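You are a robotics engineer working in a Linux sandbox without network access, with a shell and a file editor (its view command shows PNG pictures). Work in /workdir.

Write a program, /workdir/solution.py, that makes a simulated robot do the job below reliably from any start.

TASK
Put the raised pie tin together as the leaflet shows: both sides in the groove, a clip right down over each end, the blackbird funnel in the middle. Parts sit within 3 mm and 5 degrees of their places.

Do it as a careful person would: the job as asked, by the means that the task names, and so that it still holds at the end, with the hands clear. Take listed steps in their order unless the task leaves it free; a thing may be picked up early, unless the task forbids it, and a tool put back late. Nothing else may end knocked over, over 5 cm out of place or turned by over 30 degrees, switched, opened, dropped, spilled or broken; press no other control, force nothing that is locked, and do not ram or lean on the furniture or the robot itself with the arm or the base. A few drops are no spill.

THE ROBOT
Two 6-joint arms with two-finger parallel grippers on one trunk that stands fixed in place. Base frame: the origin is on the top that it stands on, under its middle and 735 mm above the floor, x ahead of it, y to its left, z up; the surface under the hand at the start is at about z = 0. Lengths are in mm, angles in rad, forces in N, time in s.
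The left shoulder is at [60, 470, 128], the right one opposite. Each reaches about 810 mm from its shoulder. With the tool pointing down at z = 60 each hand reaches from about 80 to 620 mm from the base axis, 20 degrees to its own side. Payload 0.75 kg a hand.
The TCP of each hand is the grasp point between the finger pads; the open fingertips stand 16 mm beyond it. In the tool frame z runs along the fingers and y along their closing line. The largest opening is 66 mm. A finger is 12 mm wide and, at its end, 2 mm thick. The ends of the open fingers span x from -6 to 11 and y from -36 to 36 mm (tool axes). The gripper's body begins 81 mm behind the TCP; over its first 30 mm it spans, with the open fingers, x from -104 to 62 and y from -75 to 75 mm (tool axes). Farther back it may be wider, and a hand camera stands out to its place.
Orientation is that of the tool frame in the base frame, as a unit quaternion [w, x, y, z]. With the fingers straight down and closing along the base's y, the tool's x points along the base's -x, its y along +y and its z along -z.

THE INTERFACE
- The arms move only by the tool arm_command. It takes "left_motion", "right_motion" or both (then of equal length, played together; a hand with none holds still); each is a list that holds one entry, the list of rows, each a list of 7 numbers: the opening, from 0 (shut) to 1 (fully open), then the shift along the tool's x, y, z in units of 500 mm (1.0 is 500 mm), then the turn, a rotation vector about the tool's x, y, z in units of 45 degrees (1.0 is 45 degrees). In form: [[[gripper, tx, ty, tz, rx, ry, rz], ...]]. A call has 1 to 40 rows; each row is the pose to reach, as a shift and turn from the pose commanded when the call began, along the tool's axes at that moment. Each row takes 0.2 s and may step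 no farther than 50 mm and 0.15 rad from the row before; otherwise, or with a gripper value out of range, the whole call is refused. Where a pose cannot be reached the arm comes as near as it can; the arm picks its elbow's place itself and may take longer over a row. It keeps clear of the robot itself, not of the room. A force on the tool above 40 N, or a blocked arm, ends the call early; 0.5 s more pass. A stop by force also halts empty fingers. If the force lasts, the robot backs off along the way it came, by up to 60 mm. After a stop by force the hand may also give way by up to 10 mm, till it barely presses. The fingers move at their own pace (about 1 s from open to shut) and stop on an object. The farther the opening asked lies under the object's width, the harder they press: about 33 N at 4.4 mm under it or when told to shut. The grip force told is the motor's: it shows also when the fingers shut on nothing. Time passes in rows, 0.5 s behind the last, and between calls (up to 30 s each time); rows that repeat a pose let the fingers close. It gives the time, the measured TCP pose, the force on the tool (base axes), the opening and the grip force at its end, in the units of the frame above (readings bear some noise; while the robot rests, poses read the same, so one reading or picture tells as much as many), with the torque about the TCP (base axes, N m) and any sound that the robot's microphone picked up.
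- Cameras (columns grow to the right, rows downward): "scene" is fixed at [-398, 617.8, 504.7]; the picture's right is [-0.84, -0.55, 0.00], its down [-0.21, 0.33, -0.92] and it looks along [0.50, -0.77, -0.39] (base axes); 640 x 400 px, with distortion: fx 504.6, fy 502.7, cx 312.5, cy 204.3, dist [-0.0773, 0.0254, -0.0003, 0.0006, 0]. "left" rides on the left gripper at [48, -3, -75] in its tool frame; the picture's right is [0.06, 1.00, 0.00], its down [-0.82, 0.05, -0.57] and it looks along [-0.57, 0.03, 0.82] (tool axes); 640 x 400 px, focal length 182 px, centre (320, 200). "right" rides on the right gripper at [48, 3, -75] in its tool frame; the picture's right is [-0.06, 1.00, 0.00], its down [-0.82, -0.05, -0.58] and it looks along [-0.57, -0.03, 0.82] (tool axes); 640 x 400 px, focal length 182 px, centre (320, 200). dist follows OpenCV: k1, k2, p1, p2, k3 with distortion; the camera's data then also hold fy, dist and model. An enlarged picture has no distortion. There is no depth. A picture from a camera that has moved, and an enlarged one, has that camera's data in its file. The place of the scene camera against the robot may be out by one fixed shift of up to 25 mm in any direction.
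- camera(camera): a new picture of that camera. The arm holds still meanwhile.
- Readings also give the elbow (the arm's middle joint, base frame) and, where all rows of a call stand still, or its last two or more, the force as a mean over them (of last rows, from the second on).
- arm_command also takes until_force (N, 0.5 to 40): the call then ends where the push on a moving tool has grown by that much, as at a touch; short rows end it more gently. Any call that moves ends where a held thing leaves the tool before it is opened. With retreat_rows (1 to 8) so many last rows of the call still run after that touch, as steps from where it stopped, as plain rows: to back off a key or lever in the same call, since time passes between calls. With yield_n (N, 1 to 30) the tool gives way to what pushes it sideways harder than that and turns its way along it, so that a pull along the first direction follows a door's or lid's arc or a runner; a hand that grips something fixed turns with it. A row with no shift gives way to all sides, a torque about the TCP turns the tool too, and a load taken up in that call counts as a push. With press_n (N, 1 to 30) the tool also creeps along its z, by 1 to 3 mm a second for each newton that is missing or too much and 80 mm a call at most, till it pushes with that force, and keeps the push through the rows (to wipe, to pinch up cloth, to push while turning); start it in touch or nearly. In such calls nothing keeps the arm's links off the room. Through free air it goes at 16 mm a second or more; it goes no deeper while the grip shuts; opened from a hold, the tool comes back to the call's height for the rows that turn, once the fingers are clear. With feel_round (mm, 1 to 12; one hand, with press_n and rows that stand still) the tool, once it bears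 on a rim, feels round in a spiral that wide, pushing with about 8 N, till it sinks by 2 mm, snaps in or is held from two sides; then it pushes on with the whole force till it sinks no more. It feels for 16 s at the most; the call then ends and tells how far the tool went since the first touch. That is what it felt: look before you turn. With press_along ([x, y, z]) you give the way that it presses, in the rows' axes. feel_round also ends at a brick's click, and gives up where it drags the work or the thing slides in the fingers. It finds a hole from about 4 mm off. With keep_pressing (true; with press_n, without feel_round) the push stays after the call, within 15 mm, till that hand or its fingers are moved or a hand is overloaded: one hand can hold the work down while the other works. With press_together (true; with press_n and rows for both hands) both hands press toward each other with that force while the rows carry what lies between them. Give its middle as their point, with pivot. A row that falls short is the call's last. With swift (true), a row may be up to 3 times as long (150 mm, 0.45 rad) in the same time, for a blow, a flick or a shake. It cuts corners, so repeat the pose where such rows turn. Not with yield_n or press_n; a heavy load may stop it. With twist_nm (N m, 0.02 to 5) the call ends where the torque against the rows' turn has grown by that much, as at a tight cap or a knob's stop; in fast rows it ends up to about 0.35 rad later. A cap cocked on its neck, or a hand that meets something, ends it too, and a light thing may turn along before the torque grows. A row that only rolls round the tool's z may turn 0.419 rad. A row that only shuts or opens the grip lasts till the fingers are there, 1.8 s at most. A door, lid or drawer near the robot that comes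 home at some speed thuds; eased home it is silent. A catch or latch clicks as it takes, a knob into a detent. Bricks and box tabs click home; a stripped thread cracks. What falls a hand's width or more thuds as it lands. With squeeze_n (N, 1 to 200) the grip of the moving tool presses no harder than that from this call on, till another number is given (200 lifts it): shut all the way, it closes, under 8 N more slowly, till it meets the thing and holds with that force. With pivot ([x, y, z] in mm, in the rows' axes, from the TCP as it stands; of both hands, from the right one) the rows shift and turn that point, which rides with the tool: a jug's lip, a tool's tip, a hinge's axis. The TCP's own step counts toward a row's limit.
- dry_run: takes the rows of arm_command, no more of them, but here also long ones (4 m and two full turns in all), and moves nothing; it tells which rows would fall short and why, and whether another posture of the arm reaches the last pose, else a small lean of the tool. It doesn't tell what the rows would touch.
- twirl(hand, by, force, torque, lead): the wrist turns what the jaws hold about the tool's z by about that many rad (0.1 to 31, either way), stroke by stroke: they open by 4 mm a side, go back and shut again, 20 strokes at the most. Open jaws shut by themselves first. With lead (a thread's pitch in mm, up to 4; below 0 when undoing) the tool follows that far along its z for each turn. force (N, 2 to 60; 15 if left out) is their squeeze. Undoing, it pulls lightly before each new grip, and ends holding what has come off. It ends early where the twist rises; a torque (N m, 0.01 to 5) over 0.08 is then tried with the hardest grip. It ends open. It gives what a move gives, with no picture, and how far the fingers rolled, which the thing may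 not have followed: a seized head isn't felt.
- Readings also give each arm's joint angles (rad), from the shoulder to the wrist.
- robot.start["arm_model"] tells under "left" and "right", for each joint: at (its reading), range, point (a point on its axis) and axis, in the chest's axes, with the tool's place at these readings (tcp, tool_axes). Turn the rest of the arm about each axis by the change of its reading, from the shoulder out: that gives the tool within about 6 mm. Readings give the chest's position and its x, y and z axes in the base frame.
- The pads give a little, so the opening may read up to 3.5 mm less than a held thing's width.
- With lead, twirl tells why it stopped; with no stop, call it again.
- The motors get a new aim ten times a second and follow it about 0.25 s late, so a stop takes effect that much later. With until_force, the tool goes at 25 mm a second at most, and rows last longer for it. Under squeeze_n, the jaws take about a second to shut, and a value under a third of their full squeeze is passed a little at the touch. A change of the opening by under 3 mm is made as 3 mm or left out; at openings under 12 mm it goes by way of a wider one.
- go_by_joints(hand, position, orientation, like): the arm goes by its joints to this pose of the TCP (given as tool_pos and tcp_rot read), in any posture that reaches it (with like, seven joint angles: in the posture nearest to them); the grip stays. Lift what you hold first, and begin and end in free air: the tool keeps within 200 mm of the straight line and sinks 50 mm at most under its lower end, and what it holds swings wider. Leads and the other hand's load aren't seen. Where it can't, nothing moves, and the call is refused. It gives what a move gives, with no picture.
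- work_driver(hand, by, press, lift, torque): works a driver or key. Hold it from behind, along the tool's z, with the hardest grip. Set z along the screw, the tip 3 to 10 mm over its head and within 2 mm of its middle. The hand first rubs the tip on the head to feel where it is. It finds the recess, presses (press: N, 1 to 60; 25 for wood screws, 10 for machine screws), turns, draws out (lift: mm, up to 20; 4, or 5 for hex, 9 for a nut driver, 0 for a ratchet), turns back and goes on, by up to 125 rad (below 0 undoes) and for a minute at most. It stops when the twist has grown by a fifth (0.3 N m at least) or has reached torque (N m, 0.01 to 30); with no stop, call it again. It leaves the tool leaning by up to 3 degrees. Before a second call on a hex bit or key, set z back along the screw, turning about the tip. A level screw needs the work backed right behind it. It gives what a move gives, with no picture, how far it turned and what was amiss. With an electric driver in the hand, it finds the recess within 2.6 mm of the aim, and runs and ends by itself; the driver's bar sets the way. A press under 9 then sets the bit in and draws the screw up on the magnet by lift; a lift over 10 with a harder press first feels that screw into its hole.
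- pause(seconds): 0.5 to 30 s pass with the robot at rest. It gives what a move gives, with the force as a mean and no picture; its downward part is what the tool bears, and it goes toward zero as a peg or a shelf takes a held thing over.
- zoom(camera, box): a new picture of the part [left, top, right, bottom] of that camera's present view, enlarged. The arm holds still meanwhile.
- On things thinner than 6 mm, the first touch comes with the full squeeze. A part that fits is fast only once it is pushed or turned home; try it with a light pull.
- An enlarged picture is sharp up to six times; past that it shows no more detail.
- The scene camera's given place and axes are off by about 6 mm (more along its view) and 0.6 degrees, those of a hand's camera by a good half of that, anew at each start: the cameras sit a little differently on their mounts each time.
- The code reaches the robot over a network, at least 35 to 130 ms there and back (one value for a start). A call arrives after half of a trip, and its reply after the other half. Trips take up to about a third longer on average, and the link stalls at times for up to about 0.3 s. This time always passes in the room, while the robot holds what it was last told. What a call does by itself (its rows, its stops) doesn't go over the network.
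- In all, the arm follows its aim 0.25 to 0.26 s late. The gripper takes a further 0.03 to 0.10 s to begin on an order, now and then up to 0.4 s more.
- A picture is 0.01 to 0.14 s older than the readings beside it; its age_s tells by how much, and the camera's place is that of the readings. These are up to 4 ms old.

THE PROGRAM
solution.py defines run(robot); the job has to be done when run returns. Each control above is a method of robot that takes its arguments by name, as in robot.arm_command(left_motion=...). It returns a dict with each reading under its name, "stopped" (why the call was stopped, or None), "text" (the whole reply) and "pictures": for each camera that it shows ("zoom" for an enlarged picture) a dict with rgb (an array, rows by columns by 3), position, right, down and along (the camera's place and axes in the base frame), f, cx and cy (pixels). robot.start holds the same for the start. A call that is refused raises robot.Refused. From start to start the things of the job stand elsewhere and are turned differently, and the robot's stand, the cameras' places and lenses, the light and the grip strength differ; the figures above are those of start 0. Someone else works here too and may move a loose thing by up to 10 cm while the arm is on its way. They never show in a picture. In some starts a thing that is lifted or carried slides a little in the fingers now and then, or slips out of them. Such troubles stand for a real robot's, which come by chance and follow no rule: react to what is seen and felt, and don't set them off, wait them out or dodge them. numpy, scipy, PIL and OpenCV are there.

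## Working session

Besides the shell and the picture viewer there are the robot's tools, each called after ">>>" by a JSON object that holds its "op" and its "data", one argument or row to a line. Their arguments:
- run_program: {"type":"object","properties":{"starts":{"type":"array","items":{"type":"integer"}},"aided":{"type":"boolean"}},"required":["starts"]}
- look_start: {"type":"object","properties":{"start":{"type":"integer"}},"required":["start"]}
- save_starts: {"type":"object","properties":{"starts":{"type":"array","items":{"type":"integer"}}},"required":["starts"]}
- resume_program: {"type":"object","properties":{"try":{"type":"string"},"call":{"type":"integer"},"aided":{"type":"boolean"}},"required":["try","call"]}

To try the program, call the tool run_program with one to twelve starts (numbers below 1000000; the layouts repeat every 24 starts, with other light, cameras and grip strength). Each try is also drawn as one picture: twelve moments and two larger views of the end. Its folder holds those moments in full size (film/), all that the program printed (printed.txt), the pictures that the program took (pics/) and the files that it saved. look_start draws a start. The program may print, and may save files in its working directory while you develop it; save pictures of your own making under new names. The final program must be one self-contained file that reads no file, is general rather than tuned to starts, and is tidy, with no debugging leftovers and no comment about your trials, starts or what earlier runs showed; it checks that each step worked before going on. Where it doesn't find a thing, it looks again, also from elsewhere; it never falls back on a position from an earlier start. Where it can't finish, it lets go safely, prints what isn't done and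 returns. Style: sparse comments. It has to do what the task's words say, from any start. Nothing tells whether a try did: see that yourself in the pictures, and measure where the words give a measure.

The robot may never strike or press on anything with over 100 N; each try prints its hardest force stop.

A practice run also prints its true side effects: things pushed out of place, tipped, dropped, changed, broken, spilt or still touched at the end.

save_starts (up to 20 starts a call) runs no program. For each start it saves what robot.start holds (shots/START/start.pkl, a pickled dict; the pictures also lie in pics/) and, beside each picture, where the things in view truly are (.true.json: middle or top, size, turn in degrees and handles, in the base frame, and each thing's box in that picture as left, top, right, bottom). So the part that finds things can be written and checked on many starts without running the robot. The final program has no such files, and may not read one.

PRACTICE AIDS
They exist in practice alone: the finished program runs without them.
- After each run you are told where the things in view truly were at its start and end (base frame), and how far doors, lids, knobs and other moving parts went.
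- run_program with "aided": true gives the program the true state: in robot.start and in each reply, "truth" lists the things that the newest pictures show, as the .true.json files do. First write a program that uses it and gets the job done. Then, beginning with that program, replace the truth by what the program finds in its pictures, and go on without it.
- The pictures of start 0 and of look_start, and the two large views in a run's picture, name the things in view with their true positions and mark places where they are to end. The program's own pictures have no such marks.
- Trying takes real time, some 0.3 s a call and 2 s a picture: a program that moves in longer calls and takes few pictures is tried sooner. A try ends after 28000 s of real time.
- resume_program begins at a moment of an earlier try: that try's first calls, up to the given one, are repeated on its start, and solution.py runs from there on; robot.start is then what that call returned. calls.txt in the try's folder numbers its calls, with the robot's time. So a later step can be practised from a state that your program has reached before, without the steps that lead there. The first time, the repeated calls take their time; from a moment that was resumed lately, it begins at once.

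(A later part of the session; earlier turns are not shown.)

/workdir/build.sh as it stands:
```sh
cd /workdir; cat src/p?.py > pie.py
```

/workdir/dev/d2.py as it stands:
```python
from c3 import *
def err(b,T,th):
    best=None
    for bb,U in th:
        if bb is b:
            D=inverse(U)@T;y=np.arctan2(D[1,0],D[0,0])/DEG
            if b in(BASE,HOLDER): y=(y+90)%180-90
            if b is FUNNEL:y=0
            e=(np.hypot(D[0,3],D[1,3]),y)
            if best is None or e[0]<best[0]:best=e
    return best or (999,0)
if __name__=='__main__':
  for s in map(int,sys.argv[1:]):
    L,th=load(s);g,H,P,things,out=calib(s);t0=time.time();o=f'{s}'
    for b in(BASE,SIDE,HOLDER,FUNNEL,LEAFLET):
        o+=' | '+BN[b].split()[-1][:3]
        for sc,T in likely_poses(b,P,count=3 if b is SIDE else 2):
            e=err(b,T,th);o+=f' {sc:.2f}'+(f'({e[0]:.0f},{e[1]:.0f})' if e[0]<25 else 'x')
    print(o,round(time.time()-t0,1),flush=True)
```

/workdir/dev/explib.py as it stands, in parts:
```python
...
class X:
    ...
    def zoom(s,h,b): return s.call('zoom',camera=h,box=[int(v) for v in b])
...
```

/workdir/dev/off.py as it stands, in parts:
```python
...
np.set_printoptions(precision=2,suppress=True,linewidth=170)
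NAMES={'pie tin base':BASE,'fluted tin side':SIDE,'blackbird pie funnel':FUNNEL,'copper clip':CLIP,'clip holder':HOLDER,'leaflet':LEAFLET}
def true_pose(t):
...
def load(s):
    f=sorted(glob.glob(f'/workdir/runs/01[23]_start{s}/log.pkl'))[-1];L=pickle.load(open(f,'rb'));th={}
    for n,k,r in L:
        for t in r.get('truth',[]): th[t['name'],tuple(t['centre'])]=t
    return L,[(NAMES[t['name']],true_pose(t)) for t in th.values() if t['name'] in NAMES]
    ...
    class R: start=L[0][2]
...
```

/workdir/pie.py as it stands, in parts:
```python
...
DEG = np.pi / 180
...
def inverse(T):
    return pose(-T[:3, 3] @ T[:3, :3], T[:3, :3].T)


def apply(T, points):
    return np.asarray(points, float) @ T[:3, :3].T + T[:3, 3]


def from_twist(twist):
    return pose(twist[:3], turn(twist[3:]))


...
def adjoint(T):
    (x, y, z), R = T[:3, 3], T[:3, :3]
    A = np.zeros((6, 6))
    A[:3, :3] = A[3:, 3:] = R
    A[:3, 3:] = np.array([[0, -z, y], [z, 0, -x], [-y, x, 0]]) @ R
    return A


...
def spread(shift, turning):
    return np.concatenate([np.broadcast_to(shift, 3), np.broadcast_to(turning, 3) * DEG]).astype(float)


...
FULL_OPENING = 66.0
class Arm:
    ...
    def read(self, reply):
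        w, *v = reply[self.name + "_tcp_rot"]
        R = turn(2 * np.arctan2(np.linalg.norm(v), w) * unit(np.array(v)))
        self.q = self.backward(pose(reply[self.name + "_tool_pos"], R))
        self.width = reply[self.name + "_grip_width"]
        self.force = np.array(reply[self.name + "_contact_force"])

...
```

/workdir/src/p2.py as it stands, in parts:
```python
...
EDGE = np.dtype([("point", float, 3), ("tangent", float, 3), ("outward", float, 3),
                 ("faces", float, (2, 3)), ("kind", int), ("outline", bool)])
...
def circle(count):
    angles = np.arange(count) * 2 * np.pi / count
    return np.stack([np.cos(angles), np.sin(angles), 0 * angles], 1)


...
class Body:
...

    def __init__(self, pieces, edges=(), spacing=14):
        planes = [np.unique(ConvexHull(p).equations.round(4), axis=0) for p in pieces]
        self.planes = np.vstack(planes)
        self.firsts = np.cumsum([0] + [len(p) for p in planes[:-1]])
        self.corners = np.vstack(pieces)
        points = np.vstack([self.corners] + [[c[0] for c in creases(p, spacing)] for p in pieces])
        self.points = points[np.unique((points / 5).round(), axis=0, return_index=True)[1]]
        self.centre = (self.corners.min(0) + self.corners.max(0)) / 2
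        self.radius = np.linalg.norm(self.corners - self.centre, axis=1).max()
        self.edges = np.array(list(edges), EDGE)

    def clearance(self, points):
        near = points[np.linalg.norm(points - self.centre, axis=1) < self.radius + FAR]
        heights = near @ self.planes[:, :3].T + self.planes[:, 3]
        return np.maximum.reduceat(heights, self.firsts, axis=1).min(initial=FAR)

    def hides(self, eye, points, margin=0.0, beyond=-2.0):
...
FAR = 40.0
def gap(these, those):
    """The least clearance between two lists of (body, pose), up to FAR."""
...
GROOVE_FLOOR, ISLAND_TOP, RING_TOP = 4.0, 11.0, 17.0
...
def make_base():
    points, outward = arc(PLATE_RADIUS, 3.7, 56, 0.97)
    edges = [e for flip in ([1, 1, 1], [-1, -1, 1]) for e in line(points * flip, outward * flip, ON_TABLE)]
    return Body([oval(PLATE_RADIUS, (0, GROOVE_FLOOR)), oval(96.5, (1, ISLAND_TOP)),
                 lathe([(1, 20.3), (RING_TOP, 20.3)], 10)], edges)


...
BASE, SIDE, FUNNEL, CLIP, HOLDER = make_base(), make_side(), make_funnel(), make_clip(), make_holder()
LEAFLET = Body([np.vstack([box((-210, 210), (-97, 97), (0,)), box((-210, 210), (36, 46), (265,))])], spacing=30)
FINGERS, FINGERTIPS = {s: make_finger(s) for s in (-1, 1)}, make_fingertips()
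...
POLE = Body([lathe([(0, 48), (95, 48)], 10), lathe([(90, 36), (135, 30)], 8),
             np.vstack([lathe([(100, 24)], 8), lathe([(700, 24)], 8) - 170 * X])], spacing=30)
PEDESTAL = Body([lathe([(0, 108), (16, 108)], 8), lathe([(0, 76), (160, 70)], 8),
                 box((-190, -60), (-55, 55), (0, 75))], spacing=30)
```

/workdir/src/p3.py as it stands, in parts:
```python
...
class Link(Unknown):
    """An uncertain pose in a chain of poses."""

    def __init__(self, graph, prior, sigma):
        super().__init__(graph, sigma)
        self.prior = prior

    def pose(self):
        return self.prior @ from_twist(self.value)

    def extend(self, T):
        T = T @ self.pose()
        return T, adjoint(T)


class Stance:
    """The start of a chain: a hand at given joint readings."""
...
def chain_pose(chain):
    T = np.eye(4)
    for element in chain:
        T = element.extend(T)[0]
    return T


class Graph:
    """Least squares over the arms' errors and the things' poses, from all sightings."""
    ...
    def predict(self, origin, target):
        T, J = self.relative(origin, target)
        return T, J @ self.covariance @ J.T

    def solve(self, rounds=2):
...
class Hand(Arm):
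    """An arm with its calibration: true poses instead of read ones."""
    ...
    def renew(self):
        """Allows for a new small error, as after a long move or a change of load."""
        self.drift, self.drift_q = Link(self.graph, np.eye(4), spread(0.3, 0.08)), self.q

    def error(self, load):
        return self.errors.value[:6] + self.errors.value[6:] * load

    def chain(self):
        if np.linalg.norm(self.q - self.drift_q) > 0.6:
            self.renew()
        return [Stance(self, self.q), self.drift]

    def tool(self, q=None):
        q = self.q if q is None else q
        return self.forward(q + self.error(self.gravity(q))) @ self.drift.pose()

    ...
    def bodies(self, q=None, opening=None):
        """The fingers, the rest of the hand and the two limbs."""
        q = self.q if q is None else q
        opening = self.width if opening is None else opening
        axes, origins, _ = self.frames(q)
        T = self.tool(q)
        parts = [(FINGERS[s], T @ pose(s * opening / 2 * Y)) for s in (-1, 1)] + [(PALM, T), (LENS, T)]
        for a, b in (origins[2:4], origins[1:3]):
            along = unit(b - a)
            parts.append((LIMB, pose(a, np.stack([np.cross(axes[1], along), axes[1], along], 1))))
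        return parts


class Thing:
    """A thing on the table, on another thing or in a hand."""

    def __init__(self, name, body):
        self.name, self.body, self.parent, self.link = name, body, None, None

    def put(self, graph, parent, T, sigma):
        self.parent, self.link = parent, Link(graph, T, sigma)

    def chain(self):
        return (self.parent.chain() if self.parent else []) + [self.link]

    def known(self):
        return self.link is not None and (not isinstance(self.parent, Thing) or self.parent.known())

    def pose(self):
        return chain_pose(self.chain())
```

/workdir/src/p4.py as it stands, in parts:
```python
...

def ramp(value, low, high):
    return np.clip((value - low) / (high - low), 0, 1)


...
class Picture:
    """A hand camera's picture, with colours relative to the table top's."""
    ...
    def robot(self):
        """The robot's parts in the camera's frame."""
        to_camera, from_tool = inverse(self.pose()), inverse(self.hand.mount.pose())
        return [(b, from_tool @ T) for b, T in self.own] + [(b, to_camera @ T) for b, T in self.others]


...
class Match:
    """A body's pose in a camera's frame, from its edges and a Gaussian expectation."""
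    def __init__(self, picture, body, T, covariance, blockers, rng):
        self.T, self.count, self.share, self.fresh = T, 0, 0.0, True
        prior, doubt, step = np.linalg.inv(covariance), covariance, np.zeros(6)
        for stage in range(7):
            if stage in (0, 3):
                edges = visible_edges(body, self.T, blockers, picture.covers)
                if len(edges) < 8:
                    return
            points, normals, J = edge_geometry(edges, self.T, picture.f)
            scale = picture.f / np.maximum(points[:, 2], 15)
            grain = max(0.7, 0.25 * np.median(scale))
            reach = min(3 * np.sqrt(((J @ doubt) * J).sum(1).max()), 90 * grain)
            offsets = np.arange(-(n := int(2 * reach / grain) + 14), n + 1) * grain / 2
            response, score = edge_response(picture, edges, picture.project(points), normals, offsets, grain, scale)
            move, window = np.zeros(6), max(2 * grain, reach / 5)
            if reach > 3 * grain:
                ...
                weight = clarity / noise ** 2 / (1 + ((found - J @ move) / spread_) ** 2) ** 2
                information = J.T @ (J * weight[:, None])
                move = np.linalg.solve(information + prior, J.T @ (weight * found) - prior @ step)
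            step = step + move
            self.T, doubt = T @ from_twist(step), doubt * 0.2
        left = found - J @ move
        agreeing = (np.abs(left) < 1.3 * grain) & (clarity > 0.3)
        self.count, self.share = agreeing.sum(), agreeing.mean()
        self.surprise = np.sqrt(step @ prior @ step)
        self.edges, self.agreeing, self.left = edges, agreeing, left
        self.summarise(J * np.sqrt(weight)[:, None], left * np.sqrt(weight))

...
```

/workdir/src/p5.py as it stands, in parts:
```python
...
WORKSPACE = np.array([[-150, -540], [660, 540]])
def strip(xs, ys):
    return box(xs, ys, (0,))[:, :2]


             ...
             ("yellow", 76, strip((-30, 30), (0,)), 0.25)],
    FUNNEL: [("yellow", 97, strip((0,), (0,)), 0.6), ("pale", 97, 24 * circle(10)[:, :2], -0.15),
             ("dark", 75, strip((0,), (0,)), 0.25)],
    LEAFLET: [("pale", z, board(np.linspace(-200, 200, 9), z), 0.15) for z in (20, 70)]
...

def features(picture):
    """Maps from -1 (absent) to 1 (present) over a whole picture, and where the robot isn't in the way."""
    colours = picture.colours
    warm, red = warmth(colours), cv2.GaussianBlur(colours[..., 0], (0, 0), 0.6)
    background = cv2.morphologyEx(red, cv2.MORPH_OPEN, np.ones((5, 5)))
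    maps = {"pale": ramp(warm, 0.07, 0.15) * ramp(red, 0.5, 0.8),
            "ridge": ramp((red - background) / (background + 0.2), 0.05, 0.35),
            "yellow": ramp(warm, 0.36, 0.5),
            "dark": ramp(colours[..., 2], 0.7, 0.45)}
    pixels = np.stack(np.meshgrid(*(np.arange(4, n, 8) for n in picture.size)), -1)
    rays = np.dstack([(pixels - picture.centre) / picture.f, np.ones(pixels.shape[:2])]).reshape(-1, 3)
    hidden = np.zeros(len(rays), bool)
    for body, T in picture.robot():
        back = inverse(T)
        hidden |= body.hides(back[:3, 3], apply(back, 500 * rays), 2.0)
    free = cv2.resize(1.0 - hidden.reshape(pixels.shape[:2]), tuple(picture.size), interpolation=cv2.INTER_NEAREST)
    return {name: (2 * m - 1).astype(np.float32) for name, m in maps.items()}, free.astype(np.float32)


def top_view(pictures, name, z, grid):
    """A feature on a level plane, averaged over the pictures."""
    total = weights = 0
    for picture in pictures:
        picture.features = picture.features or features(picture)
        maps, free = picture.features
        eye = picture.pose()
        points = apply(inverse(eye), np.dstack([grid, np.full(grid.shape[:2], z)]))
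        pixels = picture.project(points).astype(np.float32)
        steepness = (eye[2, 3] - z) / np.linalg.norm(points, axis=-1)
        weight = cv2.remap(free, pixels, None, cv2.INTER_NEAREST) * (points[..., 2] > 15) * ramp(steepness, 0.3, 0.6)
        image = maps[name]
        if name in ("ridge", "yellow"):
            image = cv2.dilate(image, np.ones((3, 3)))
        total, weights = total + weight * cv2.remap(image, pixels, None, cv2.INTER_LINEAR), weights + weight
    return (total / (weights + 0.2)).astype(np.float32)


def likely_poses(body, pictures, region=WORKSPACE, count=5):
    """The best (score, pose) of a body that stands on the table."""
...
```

View /tmp/m.png

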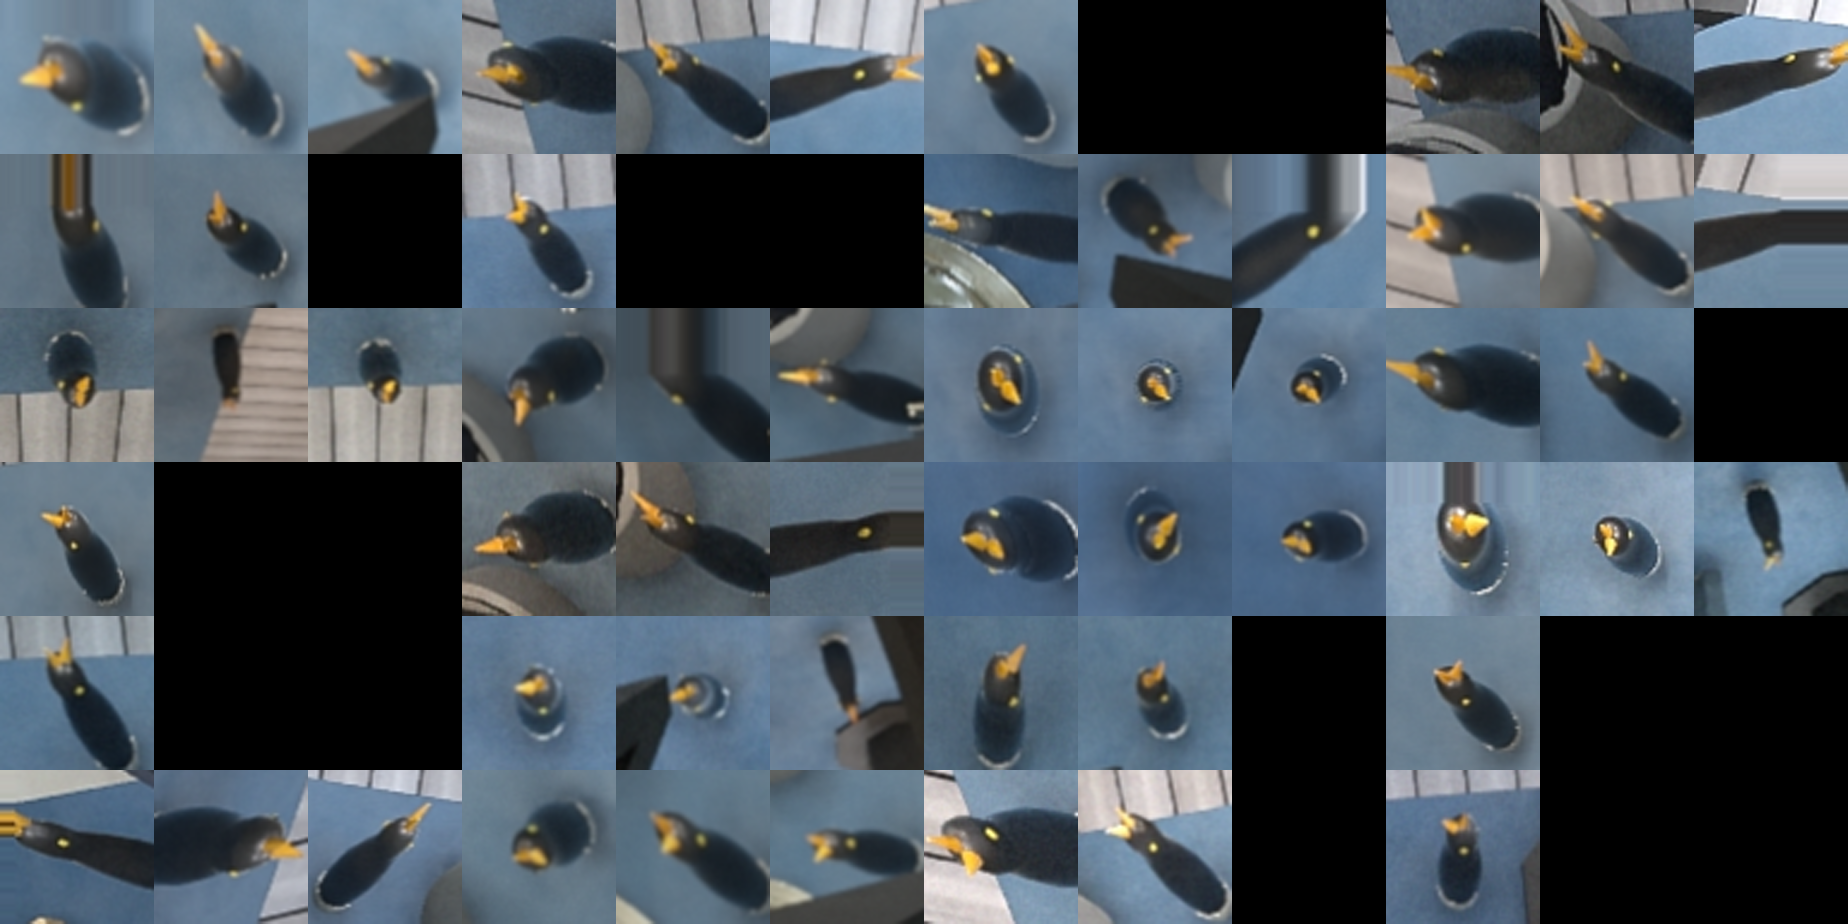

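```bash
cd /workdir; python - <<'E'
import re
def sub(f,a,b):
    s=open(f).read();assert a in s,(f,a);open(f,'w').write(s.replace(a,b))
sub('src/p3.py','''    """An uncertain pose in a chain of poses."""

    def __init__(self, graph, prior, sigma):
        super().__init__(graph, sigma)
        self.prior = prior

    def pose(self):
        return self.prior @ from_twist(self.value)

    def extend(self, T):
        T = T @ self.pose()
        return T, adjoint(T)
''','''    """An uncertain pose in a chain of poses; it gives along and about the pivot's axes."""

    def __init__(self, graph, prior, sigma, pivot=None):
        super().__init__(graph, sigma)
        self.pivot = prior if pivot is None else pivot
        self.rest = inverse(self.pivot) @ prior

    def pose(self):
        return self.pivot @ from_twist(self.value) @ self.rest

    def extend(self, T):
        T = T @ self.pivot @ from_twist(self.value)
        return T @ self.rest, adjoint(T)
''')
s=open('src/p3.py').read();s=s[:s.index('class Thing:')]+'''class Thing:
    """A thing on the table (no parent), on another thing or in a hand."""

    def __init__(self, name, body, graph):
        self.name, self.body, self.graph, self.parent, self.link = name, body, graph, None, None

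    def put(self, parent, T, shift, turning):
        """Gives it a new pose on its parent, uncertain by so many mm and degrees."""
        pivot, sigma = pose(apply(T, self.body.centre)), spread(shift, turning)
        if parent is None:
            sigma[2:5] = spread(0.02, 0.01)[2:5]
        elif isinstance(parent, Hand):
            pivot, sigma = np.eye(4), sigma * [1, 0.5, 1, 0.6, 1.6, 0.6]
        self.parent, self.link = parent, Link(self.graph, T, sigma, pivot)

    def loosen(self, shift, turning):
        self.put(self.parent, self.link.pose(), shift, turning)

    def chain(self):
        return (self.parent.chain() if self.parent else []) + [self.link]

    def known(self):
        return self.link is not None and (not isinstance(self.parent, Thing) or self.parent.known())

    def pose(self):
        return chain_pose(self.chain())
'''
open('src/p3.py','w').write(s)
sub('src/p3.py','''        """The fingers, the rest of the hand and the two limbs."""''','''        """The two fingers, palm, camera, forearm, upper arm and pedestal."""''')
sub('src/p3.py','''along], 1))))
        return parts''','''along], 1))))
        return parts + [(PEDESTAL, pose(self.shoulder * [1, 1, 0]))]''')
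sub('src/p3.py','''    def chain(self):
        if np.linalg.norm(self.q - self.drift_q) > 0.6:
            self.renew()
        return [Stance(self, self.q), self.drift]
''','''    def chain(self):
        return [Stance(self, self.q), self.drift]
''')
sub('src/p3.py','''        self.drift, self.drift_q = Link(self.graph, np.eye(4), spread(0.3, 0.08)), self.q
''','''        self.drift, self.drift_q = Link(self.graph, np.eye(4), spread(0.3, 0.08)), self.q

    def follow(self, path, pace=1.0, free=True, **options):
        reason = super().follow(path, pace, free, **options)
        if np.linalg.norm(self.q - self.drift_q) > 0.6:
            self.renew()
        return reason
''')
sub('src/p5.py','''("yellow", 97, strip((0,), (0,)), 0.6), ("pale", 97, 24 * circle(10)[:, :2], -0.15),
             ("dark", 75, strip((0,), (0,)), 0.25)],''','''("yellow", 97, strip((0,), (0,)), 0.4), ("dark", 50, 36 * circle(10)[:, :2], -0.24)]
    + [("dark", z, strip((0,), (0,)), 0.12) for z in (30, 50, 70)],''')
E
cat > src/p6.py <<'E'


# ---------------------------------------------------------------- scene

class Scene:
    """What the robot knows of the things on the table, and how pictures add to it."""

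    def __init__(self, robot):
        self.robot, self.graph, self.rng = robot, Graph(), np.random.default_rng(0)
        self.hands = [Hand(robot, name, self.graph) for name in ("left", "right")]
        self.things = [Thing(name, body, self.graph) for name, body in (
            ("base", BASE), ("leaflet", LEAFLET), ("clip holder", HOLDER), ("side", SIDE), ("side", SIDE),
            ("funnel", FUNNEL), ("clip", CLIP), ("clip", CLIP))]
        self.base, self.leaflet, self.holder, _, _, self.funnel, *self.clips = self.things

    def other(self, hand):
        return self.hands[hand is self.hands[0]]

    def solids(self, *without):
        return [(t.body, t.pose()) for t in self.things if t.known() and t not in without] + [(POLE, np.eye(4))]

    def shoot(self, hand, points=None):
        """A picture from a hand, enlarged around the given points."""
        if points is not None:
            seen = apply(inverse(hand.tool() @ hand.mount.pose()), points)
            pixels = (seen[:, :2] / np.maximum(seen[:, 2:], 20) * FOCUS + FRAME / 2).clip(0, FRAME)
            margin = 6 + 10 * FOCUS / max(np.median(seen[:, 2]), 50)
            size = FRAME * max(1 / 6, ((np.ptp(pixels, axis=0) + 2 * margin) / FRAME).max())
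            if size[0] < 0.8 * FRAME[0]:
                corner = ((pixels.min(0) + pixels.max(0) - size) / 2).clip(0, FRAME - size)
                reply = self.robot.zoom(camera=hand.name, box=[int(v) for v in (*corner, *(corner + size))])
                return Picture(hand, self.other(hand), reply["pictures"]["zoom"])
        picture = Picture(hand, self.other(hand), self.robot.camera(camera=hand.name)["pictures"][hand.name])
        if hand.width > FULL_OPENING - 1:
            self.record(picture, picture.chain[:-1], self.match(picture, FINGERTIPS, picture.chain[:-1], []))
        return picture

    def match(self, picture, body, chain, blockers):
        T, covariance = self.graph.predict(picture.chain, chain)
        return Match(picture, body, T, covariance + np.diag(spread(0.3, 0.1) ** 2), blockers, self.rng)

    def match_thing(self, picture, thing):
        to_camera = inverse(picture.pose())
        blockers = picture.robot() + [(body, to_camera @ T) for body, T in self.solids(thing)]
        return self.match(picture, thing.body, thing.chain(), blockers)

    def record(self, picture, chain, match):
        if match.good:
            self.graph.sightings.append((picture.chain, chain, match))
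            self.graph.solve()
        return match.good

    def sight(self, picture, thing):
        """Whether the picture shows the thing at or near its pose; None if it couldn't show it."""
        match = self.match_thing(picture, thing)
        if not match.in_view:
            return None
        if not match.good or match.surprise > 5:
            before = thing.link
            thing.loosen(6, 6)
            match = self.match_thing(picture, thing)
            if not match.good:
                thing.link = before
        return self.record(picture, thing.chain(), match)

    def confirm(self, thing, pictures):
        """Fits a newly found thing in all pictures; keeps that only if most of them show it."""
        before, waiting, seen = len(self.graph.sightings), list(pictures), 0
        while waiting:
            matches = [(self.match_thing(p, thing), p) for p in waiting]
            waiting = [p for match, p in matches if match.in_view]
            match, picture = max(matches, key=lambda pair: pair[0].good * pair[0].count * pair[0].share ** 4)
            if not self.record(picture, thing.chain(), match):
                break
            waiting.remove(picture)
            seen += 1
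        if seen and seen >= len(waiting) / 2:
            return True
        del self.graph.sightings[before:]
        self.graph.solve()
        return False

    def locate(self, thing, pictures, region=WORKSPACE):
        """Searches the pictures for a thing that stands on the table."""
        thing.link = None
        taken = self.solids() + [hand.bodies()[-1] for hand in self.hands]
        for score, T in likely_poses(thing.body, pictures, region):
            if score > LEAST_SCORE[thing.body] and (thing is self.leaflet or gap([(thing.body, T)], taken) > -8):
                thing.put(None, T, *((12, 8) if thing is self.base else (4, 5)))
                if thing in (self.leaflet, self.funnel) or self.confirm(thing, pictures):
                    return True
        thing.link = None
        return False
E
python - <<'E'
def sub(f,a,b):
    s=open(f).read();assert a in s,(f,a);open(f,'w').write(s.replace(a,b))
sub('/workdir/src/p4.py','''        self.T, self.count, self.share, self.fresh = T, 0, 0.0, True
''','''        self.T, self.count, self.share = T, 0, 0.0
        self.fresh, self.in_view, self.good = True, False, False
''')
sub('/workdir/src/p4.py','''                if len(edges) < 8:
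                    return''','''                if len(edges) < 14:
                    return''')
sub('/workdir/src/p4.py','''        self.surprise = np''','''        self.in_view, self.good = True, self.count >= 12 and self.share > body.least_share
        self.surprise = np''')
sub('/workdir/src/p4.py','''def ramp(''','''FOCUS, FRAME = 181.5, np.array([640, 400])


def ramp(''')
sub('/workdir/src/p2.py','''edges=(), spacing=14):''','''edges=(), spacing=14, least_share=0.65):''')
sub('/workdir/src/p2.py','''        self.edges = np.array(list(edges), EDGE)''','''        self.edges, self.least_share = np.array(list(edges), EDGE), least_share''')
sub('/workdir/src/p2.py','''(RING_TOP, 20.3)], 10)], edges)''','''(RING_TOP, 20.3)], 10)], edges, least_share=0.8)''')
sub('/workdir/src/p5.py','''

def features(''','''LEAST_SCORE = {BASE: 0.5, SIDE: 0.5, HOLDER: 0.45, FUNNEL: 0.35, LEAFLET: 0.5}


def features(''')
sub('/workdir/src/p5.py','count=5','count=8')
E
sh build.sh; cat > dev/d4.py <<'E'
from off import *
from d2 import err
class Replay:
    def __init__(s,L): s.start=L[0][2]
    def camera(s,camera): return s.r
def scene(s):
    L,th=load(s);R=Replay(L);S=Scene(R);P=[]
    for n,k,r in L[1:]:
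        if n=='camera':
            R.r=r;h=S.hands[k['camera']=='right'];h.renew();P.append(S.shoot(h));P[-1].rgb=r['pictures'][h.name]['rgb']
        else:
            for h in S.hands: h.read(r)
    return S,P,th
if __name__=='__main__':
  for s in map(int,sys.argv[1:]):
    t0=time.time();S,P,th=scene(s);o=f'{s} tips{len(S.graph.sightings)}'
    for t in S.things[:6]:
        n=len(S.graph.sightings);ok=S.locate(t,P);o+=f' | {t.name[:4]}'+(f' n{len(S.graph.sightings)-n}' if ok else ' NO')
        if ok: o+=' (%.0f,%.1f)'%err(t.body,t.pose(),th)
    print(o,round(time.time()-t0,1),flush=True)
E
cd dev; sed -i 's/^from c3 import \*/from off import */' d2.py; (python d4.py $(seq 24 35) > /tmp/a.txt & python d4.py $(seq 36 47) > /tmp/b.txt; wait); cat /tmp/a.txt /tmp/b.txt
```

```text
24 tips8 | base n7 (6,-0.3) | leaf n0 (15,-3.0) | clip n3 (6,-0.4) | side n6 (7,-0.1) | side n6 (7,-0.1) | funn n0 (505,0.0) 5.1
25 tips8 | base n7 (6,-0.5) | leaf n0 (9,1.0) | clip n2 (8,0.2) | side n3 (6,0.3) | side n3 (6,0.3) | funn n0 (6,0.0) 3.9
26 tips8 | base n5 (3,-0.4) | leaf n0 (7,-0.0) | clip n4 (4,-0.5) | side n4 (2,0.3) | side n4 (2,0.3) | funn n0 (8,0.0) 3.3
27 tips8 | base n7 (2,-0.1) | leaf n0 (4,2.0) | clip n4 (3,0.3) | side n4 (3,-0.5) | side n4 (2,-0.6) | funn n0 (1,0.0) 3.6
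28 tips8 | base n8 (4,0.7) | leaf n0 (10,-2.0) | clip n4 (2,0.1) | side n7 (2,0.1) | side n7 (2,-0.0) | funn n0 (7,0.0) 5.1
29 tips8 | base n6 (6,0.6) | leaf n0 (12,-0.0) | clip n4 (6,-0.2) | side n3 (6,0.2) | side n4 (6,0.3) | funn n0 (2,0.0) 4.6
30 tips8 | base n7 (2,-0.3) | leaf n0 (12,2.0) | clip n1 (4,-1.3) | side n4 (3,0.5) | side n7 (5,0.3) | funn n0 (6,0.0) 4.6
31 tips8 | base n8 (3,0.8) | leaf n0 (8,-1.0) | clip n5 (3,0.3) | side n3 (6,0.6) | side n3 (5,0.6) | funn n0 (1,0.0) 4.5
32 tips8 | base n8 (4,0.7) | leaf n0 (999,0.0) | clip NO | side n3 (2,0.5) | side n4 (2,0.5) | funn n0 (6,0.0) 4.5
33 tips8 | base n6 (3,-0.2) | leaf n0 (13,-0.0) | clip n3 (2,0.1) | side n4 (4,-0.1) | side n4 (4,-0.1) | funn n0 (1,0.0) 4.2
34 tips8 | base n6 (1,-0.8) | leaf n0 (3,-3.0) | clip n5 (4,-0.9) | side n5 (3,-0.6) | side n4 (2,-0.6) | funn n0 (2,0.0) 4.6
35 tips8 | base n6 (1,0.4) | leaf n0 (6,1.0) | clip n5 (1,0.3) | side n5 (3,0.8) | side n5 (3,0.9) | funn n0 (2,0.0) 4.7
36 tips8 | base n8 (4,-0.3) | leaf n0 (11,0.0) | clip n5 (2,-0.5) | side n7 (4,-0.8) | side n7 (5,-0.9) | funn n0 (5,0.0) 5.4
37 tips8 | base n7 (2,-1.1) | leaf n0 (7,-3.0) | clip n2 (3,-0.2) | side n4 (8,-1.0) | side n4 (7,-1.0) | funn n0 (3,0.0) 4.1
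38 tips8 | base n7 (2,-0.6) | leaf n0 (5,1.0) | clip n3 (2,0.1) | side n4 (1,-0.3) | side n4 (2,-0.3) | funn n0 (6,0.0) 3.6
39 tips8 | base n6 (2,0.3) | leaf n0 (7,-2.0) | clip n6 (2,0.2) | side n5 (2,0.3) | side n6 (3,0.5) | funn n0 (454,0.0) 4.2
40 tips8 | base n8 (2,-0.3) | leaf n0 (6,-0.0) | clip n3 (1,-0.5) | side n4 (1,0.5) | side n4 (1,0.5) | funn n0 (4,0.0) 4.3
41 tips8 | base n6 (2,-0.8) | leaf n0 (9,1.0) | clip n4 (4,-0.8) | side n4 (5,-0.7) | side n4 (5,-0.6) | funn n0 (6,0.0) 4.6
42 tips8 | base n8 (8,-0.8) | leaf n0 (14,3.0) | clip n3 (8,-0.0) | side n6 (4,-0.4) | side n5 (5,-0.4) | funn n0 (3,0.0) 4.3
43 tips8 | base n8 (5,0.1) | leaf n0 (5,-1.0) | clip n5 (4,-0.4) | side n7 (6,-0.6) | side n7 (6,-0.5) | funn n0 (8,0.0) 5.1
44 tips8 | base n7 (2,-0.1) | leaf n0 (4,2.0) | clip n4 (3,0.4) | side n4 (1,-0.4) | side n4 (1,-0.3) | funn n0 (2,0.0) 4.7
45 tips8 | base n8 (2,-0.5) | leaf n0 (7,0.0) | clip n2 (2,0.4) | side n4 (2,-0.3) | side n4 (2,-0.2) | funn n0 (3,0.0) 4.2
46 tips8 | base n8 (4,-0.5) | leaf n0 (11,-1.0) | clip n4 (4,-0.3) | side n6 (3,-0.3) | side n6 (3,-0.3) | funn n0 (4,0.0) 4.9
47 tips8 | base n7 (5,0.6) | leaf n0 (9,-1.0) | clip n4 (1,0.5) | side n4 (7,0.5) | side n4 (7,0.5) | funn n0 (9,0.0) 4.5
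```

```bash
cd /workdir; python - <<'E'
def sub(f,a,b):
    s=open(f).read();assert a in s,(f,a);open(f,'w').write(s.replace(a,b))
sub('src/p6.py','''("base", BASE), ("leaflet", LEAFLET), ("clip holder", HOLDER), ("side", SIDE), ("side", SIDE),
            ("funnel", FUNNEL), ("clip", CLIP), ("clip", CLIP))]
        self.base, self.leaflet, self.holder, _, _, self.funnel, *self.clips = self.things''','''("base", BASE), ("clip holder", HOLDER), ("side", SIDE), ("side", SIDE), ("leaflet", LEAFLET),
            ("funnel", FUNNEL), ("clip", CLIP), ("clip", CLIP))]
        self.base, self.holder, _, _, self.leaflet, self.funnel, *self.clips = self.things''')
sub('src/p6.py','''            if score > LEAST_SCORE[thing.body] and (thing is self.leaflet or gap([(thing.body, T)], taken) > -8):
''','''            crowded = np.any([body.clearances(apply(inverse(B) @ T, thing.body.points)) < 6 for body, B in taken], 0)
            if score > LEAST_SCORE[thing.body] and crowded.mean() < 0.25:
''')
sub('src/p2.py','''    def clearance(self, points):
        near = points[np.linalg.norm(points - self.centre, axis=1) < self.radius + FAR]
        heights = near @ self.planes[:, :3].T + self.planes[:, 3]
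        return np.maximum.reduceat(heights, self.firsts, axis=1).min(initial=FAR)
''','''    def clearances(self, points):
        heights = points @ self.planes[:, :3].T + self.planes[:, 3]
        return np.maximum.reduceat(heights, self.firsts, axis=1).min(1)

    def clearance(self, points):
        return self.clearances(points[np.linalg.norm(points - self.centre, axis=1) < self.radius + FAR]).min(initial=FAR)
''')
sub('src/p5.py','LEAFLET: 0.5}','LEAFLET: 0.74}')
E
sh build.sh; cd dev; cat > d5.py <<'E'
from d4 import *
for s in (24,39,32):
    S,P,th=scene(s)
    for t in S.things[:6]: S.locate(t,P)
    print(s,[(t.name[:4],t.pose()[:2,3].round()) for t in S.things if t.known()],[(T[:2,3].round(),round(np.arctan2(T[1,0],T[0,0])/DEG)) for b,T in th if b in(FUNNEL,LEAFLET)])
    print([(round(float(a),2),T[:2,3].round()) for a,T in likely_poses(FUNNEL,P)])
E
python d5.py
```

```text
24 [('base', array([188., -78.])), ('clip', array([   8., -285.])), ('side', array([240., 263.])), ('side', array([ 260., -390.])), ('leaf', array([474., -90.])), ('funn', array([108., 180.]))] [(array([114., 181.]), -60), (array([487., -97.]), -84)]
[(0.76, array([  21., -312.])), (0.73, array([108., 180.])), (0.59, array([  24., -258.])), (0.56, array([438., -72.])), (0.26, array([ 45., 375.])), (0.25, array([ -63., -411.])), (0.24, array([474., -42.])), (0.22, array([  54., -309.]))]
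39 [('base', array([180.,   6.])), ('clip', array([  85., -229.])), ('side', array([333., 301.])), ('side', array([ 236., -244.])), ('leaf', array([483., -87.])), ('funn', array([177., 189.]))] [(array([173., 187.]), 103), (array([483., -93.]), -76)]
[(0.67, array([  84., -258.])), (0.49, array([438., -75.])), (0.47, array([177., 189.])), (0.45, array([ 111., -210.])), (0.25, array([  87., -345.])), (0.22, array([-147.,  162.])), (0.17, array([ 618., -222.])), (0.16, array([633.,  18.]))]
32 [('base', array([177., -45.])), ('clip', array([227., 149.])), ('side', array([102., 327.])), ('side', array([ 205., -282.])), ('funn', array([ 315., -231.]))] [(array([ 317., -231.]), -104)]
[(0.76, array([ 315., -231.])), (0.45, array([228., 126.])), (0.39, array([216., 180.])), (0.36, array([  45., -366.])), (0.34, array([-105.,  -54.])), (0.33, array([ 12., 399.])), (0.27, array([ 69., 369.])), (0.26, array([-21., 411.]))]
```

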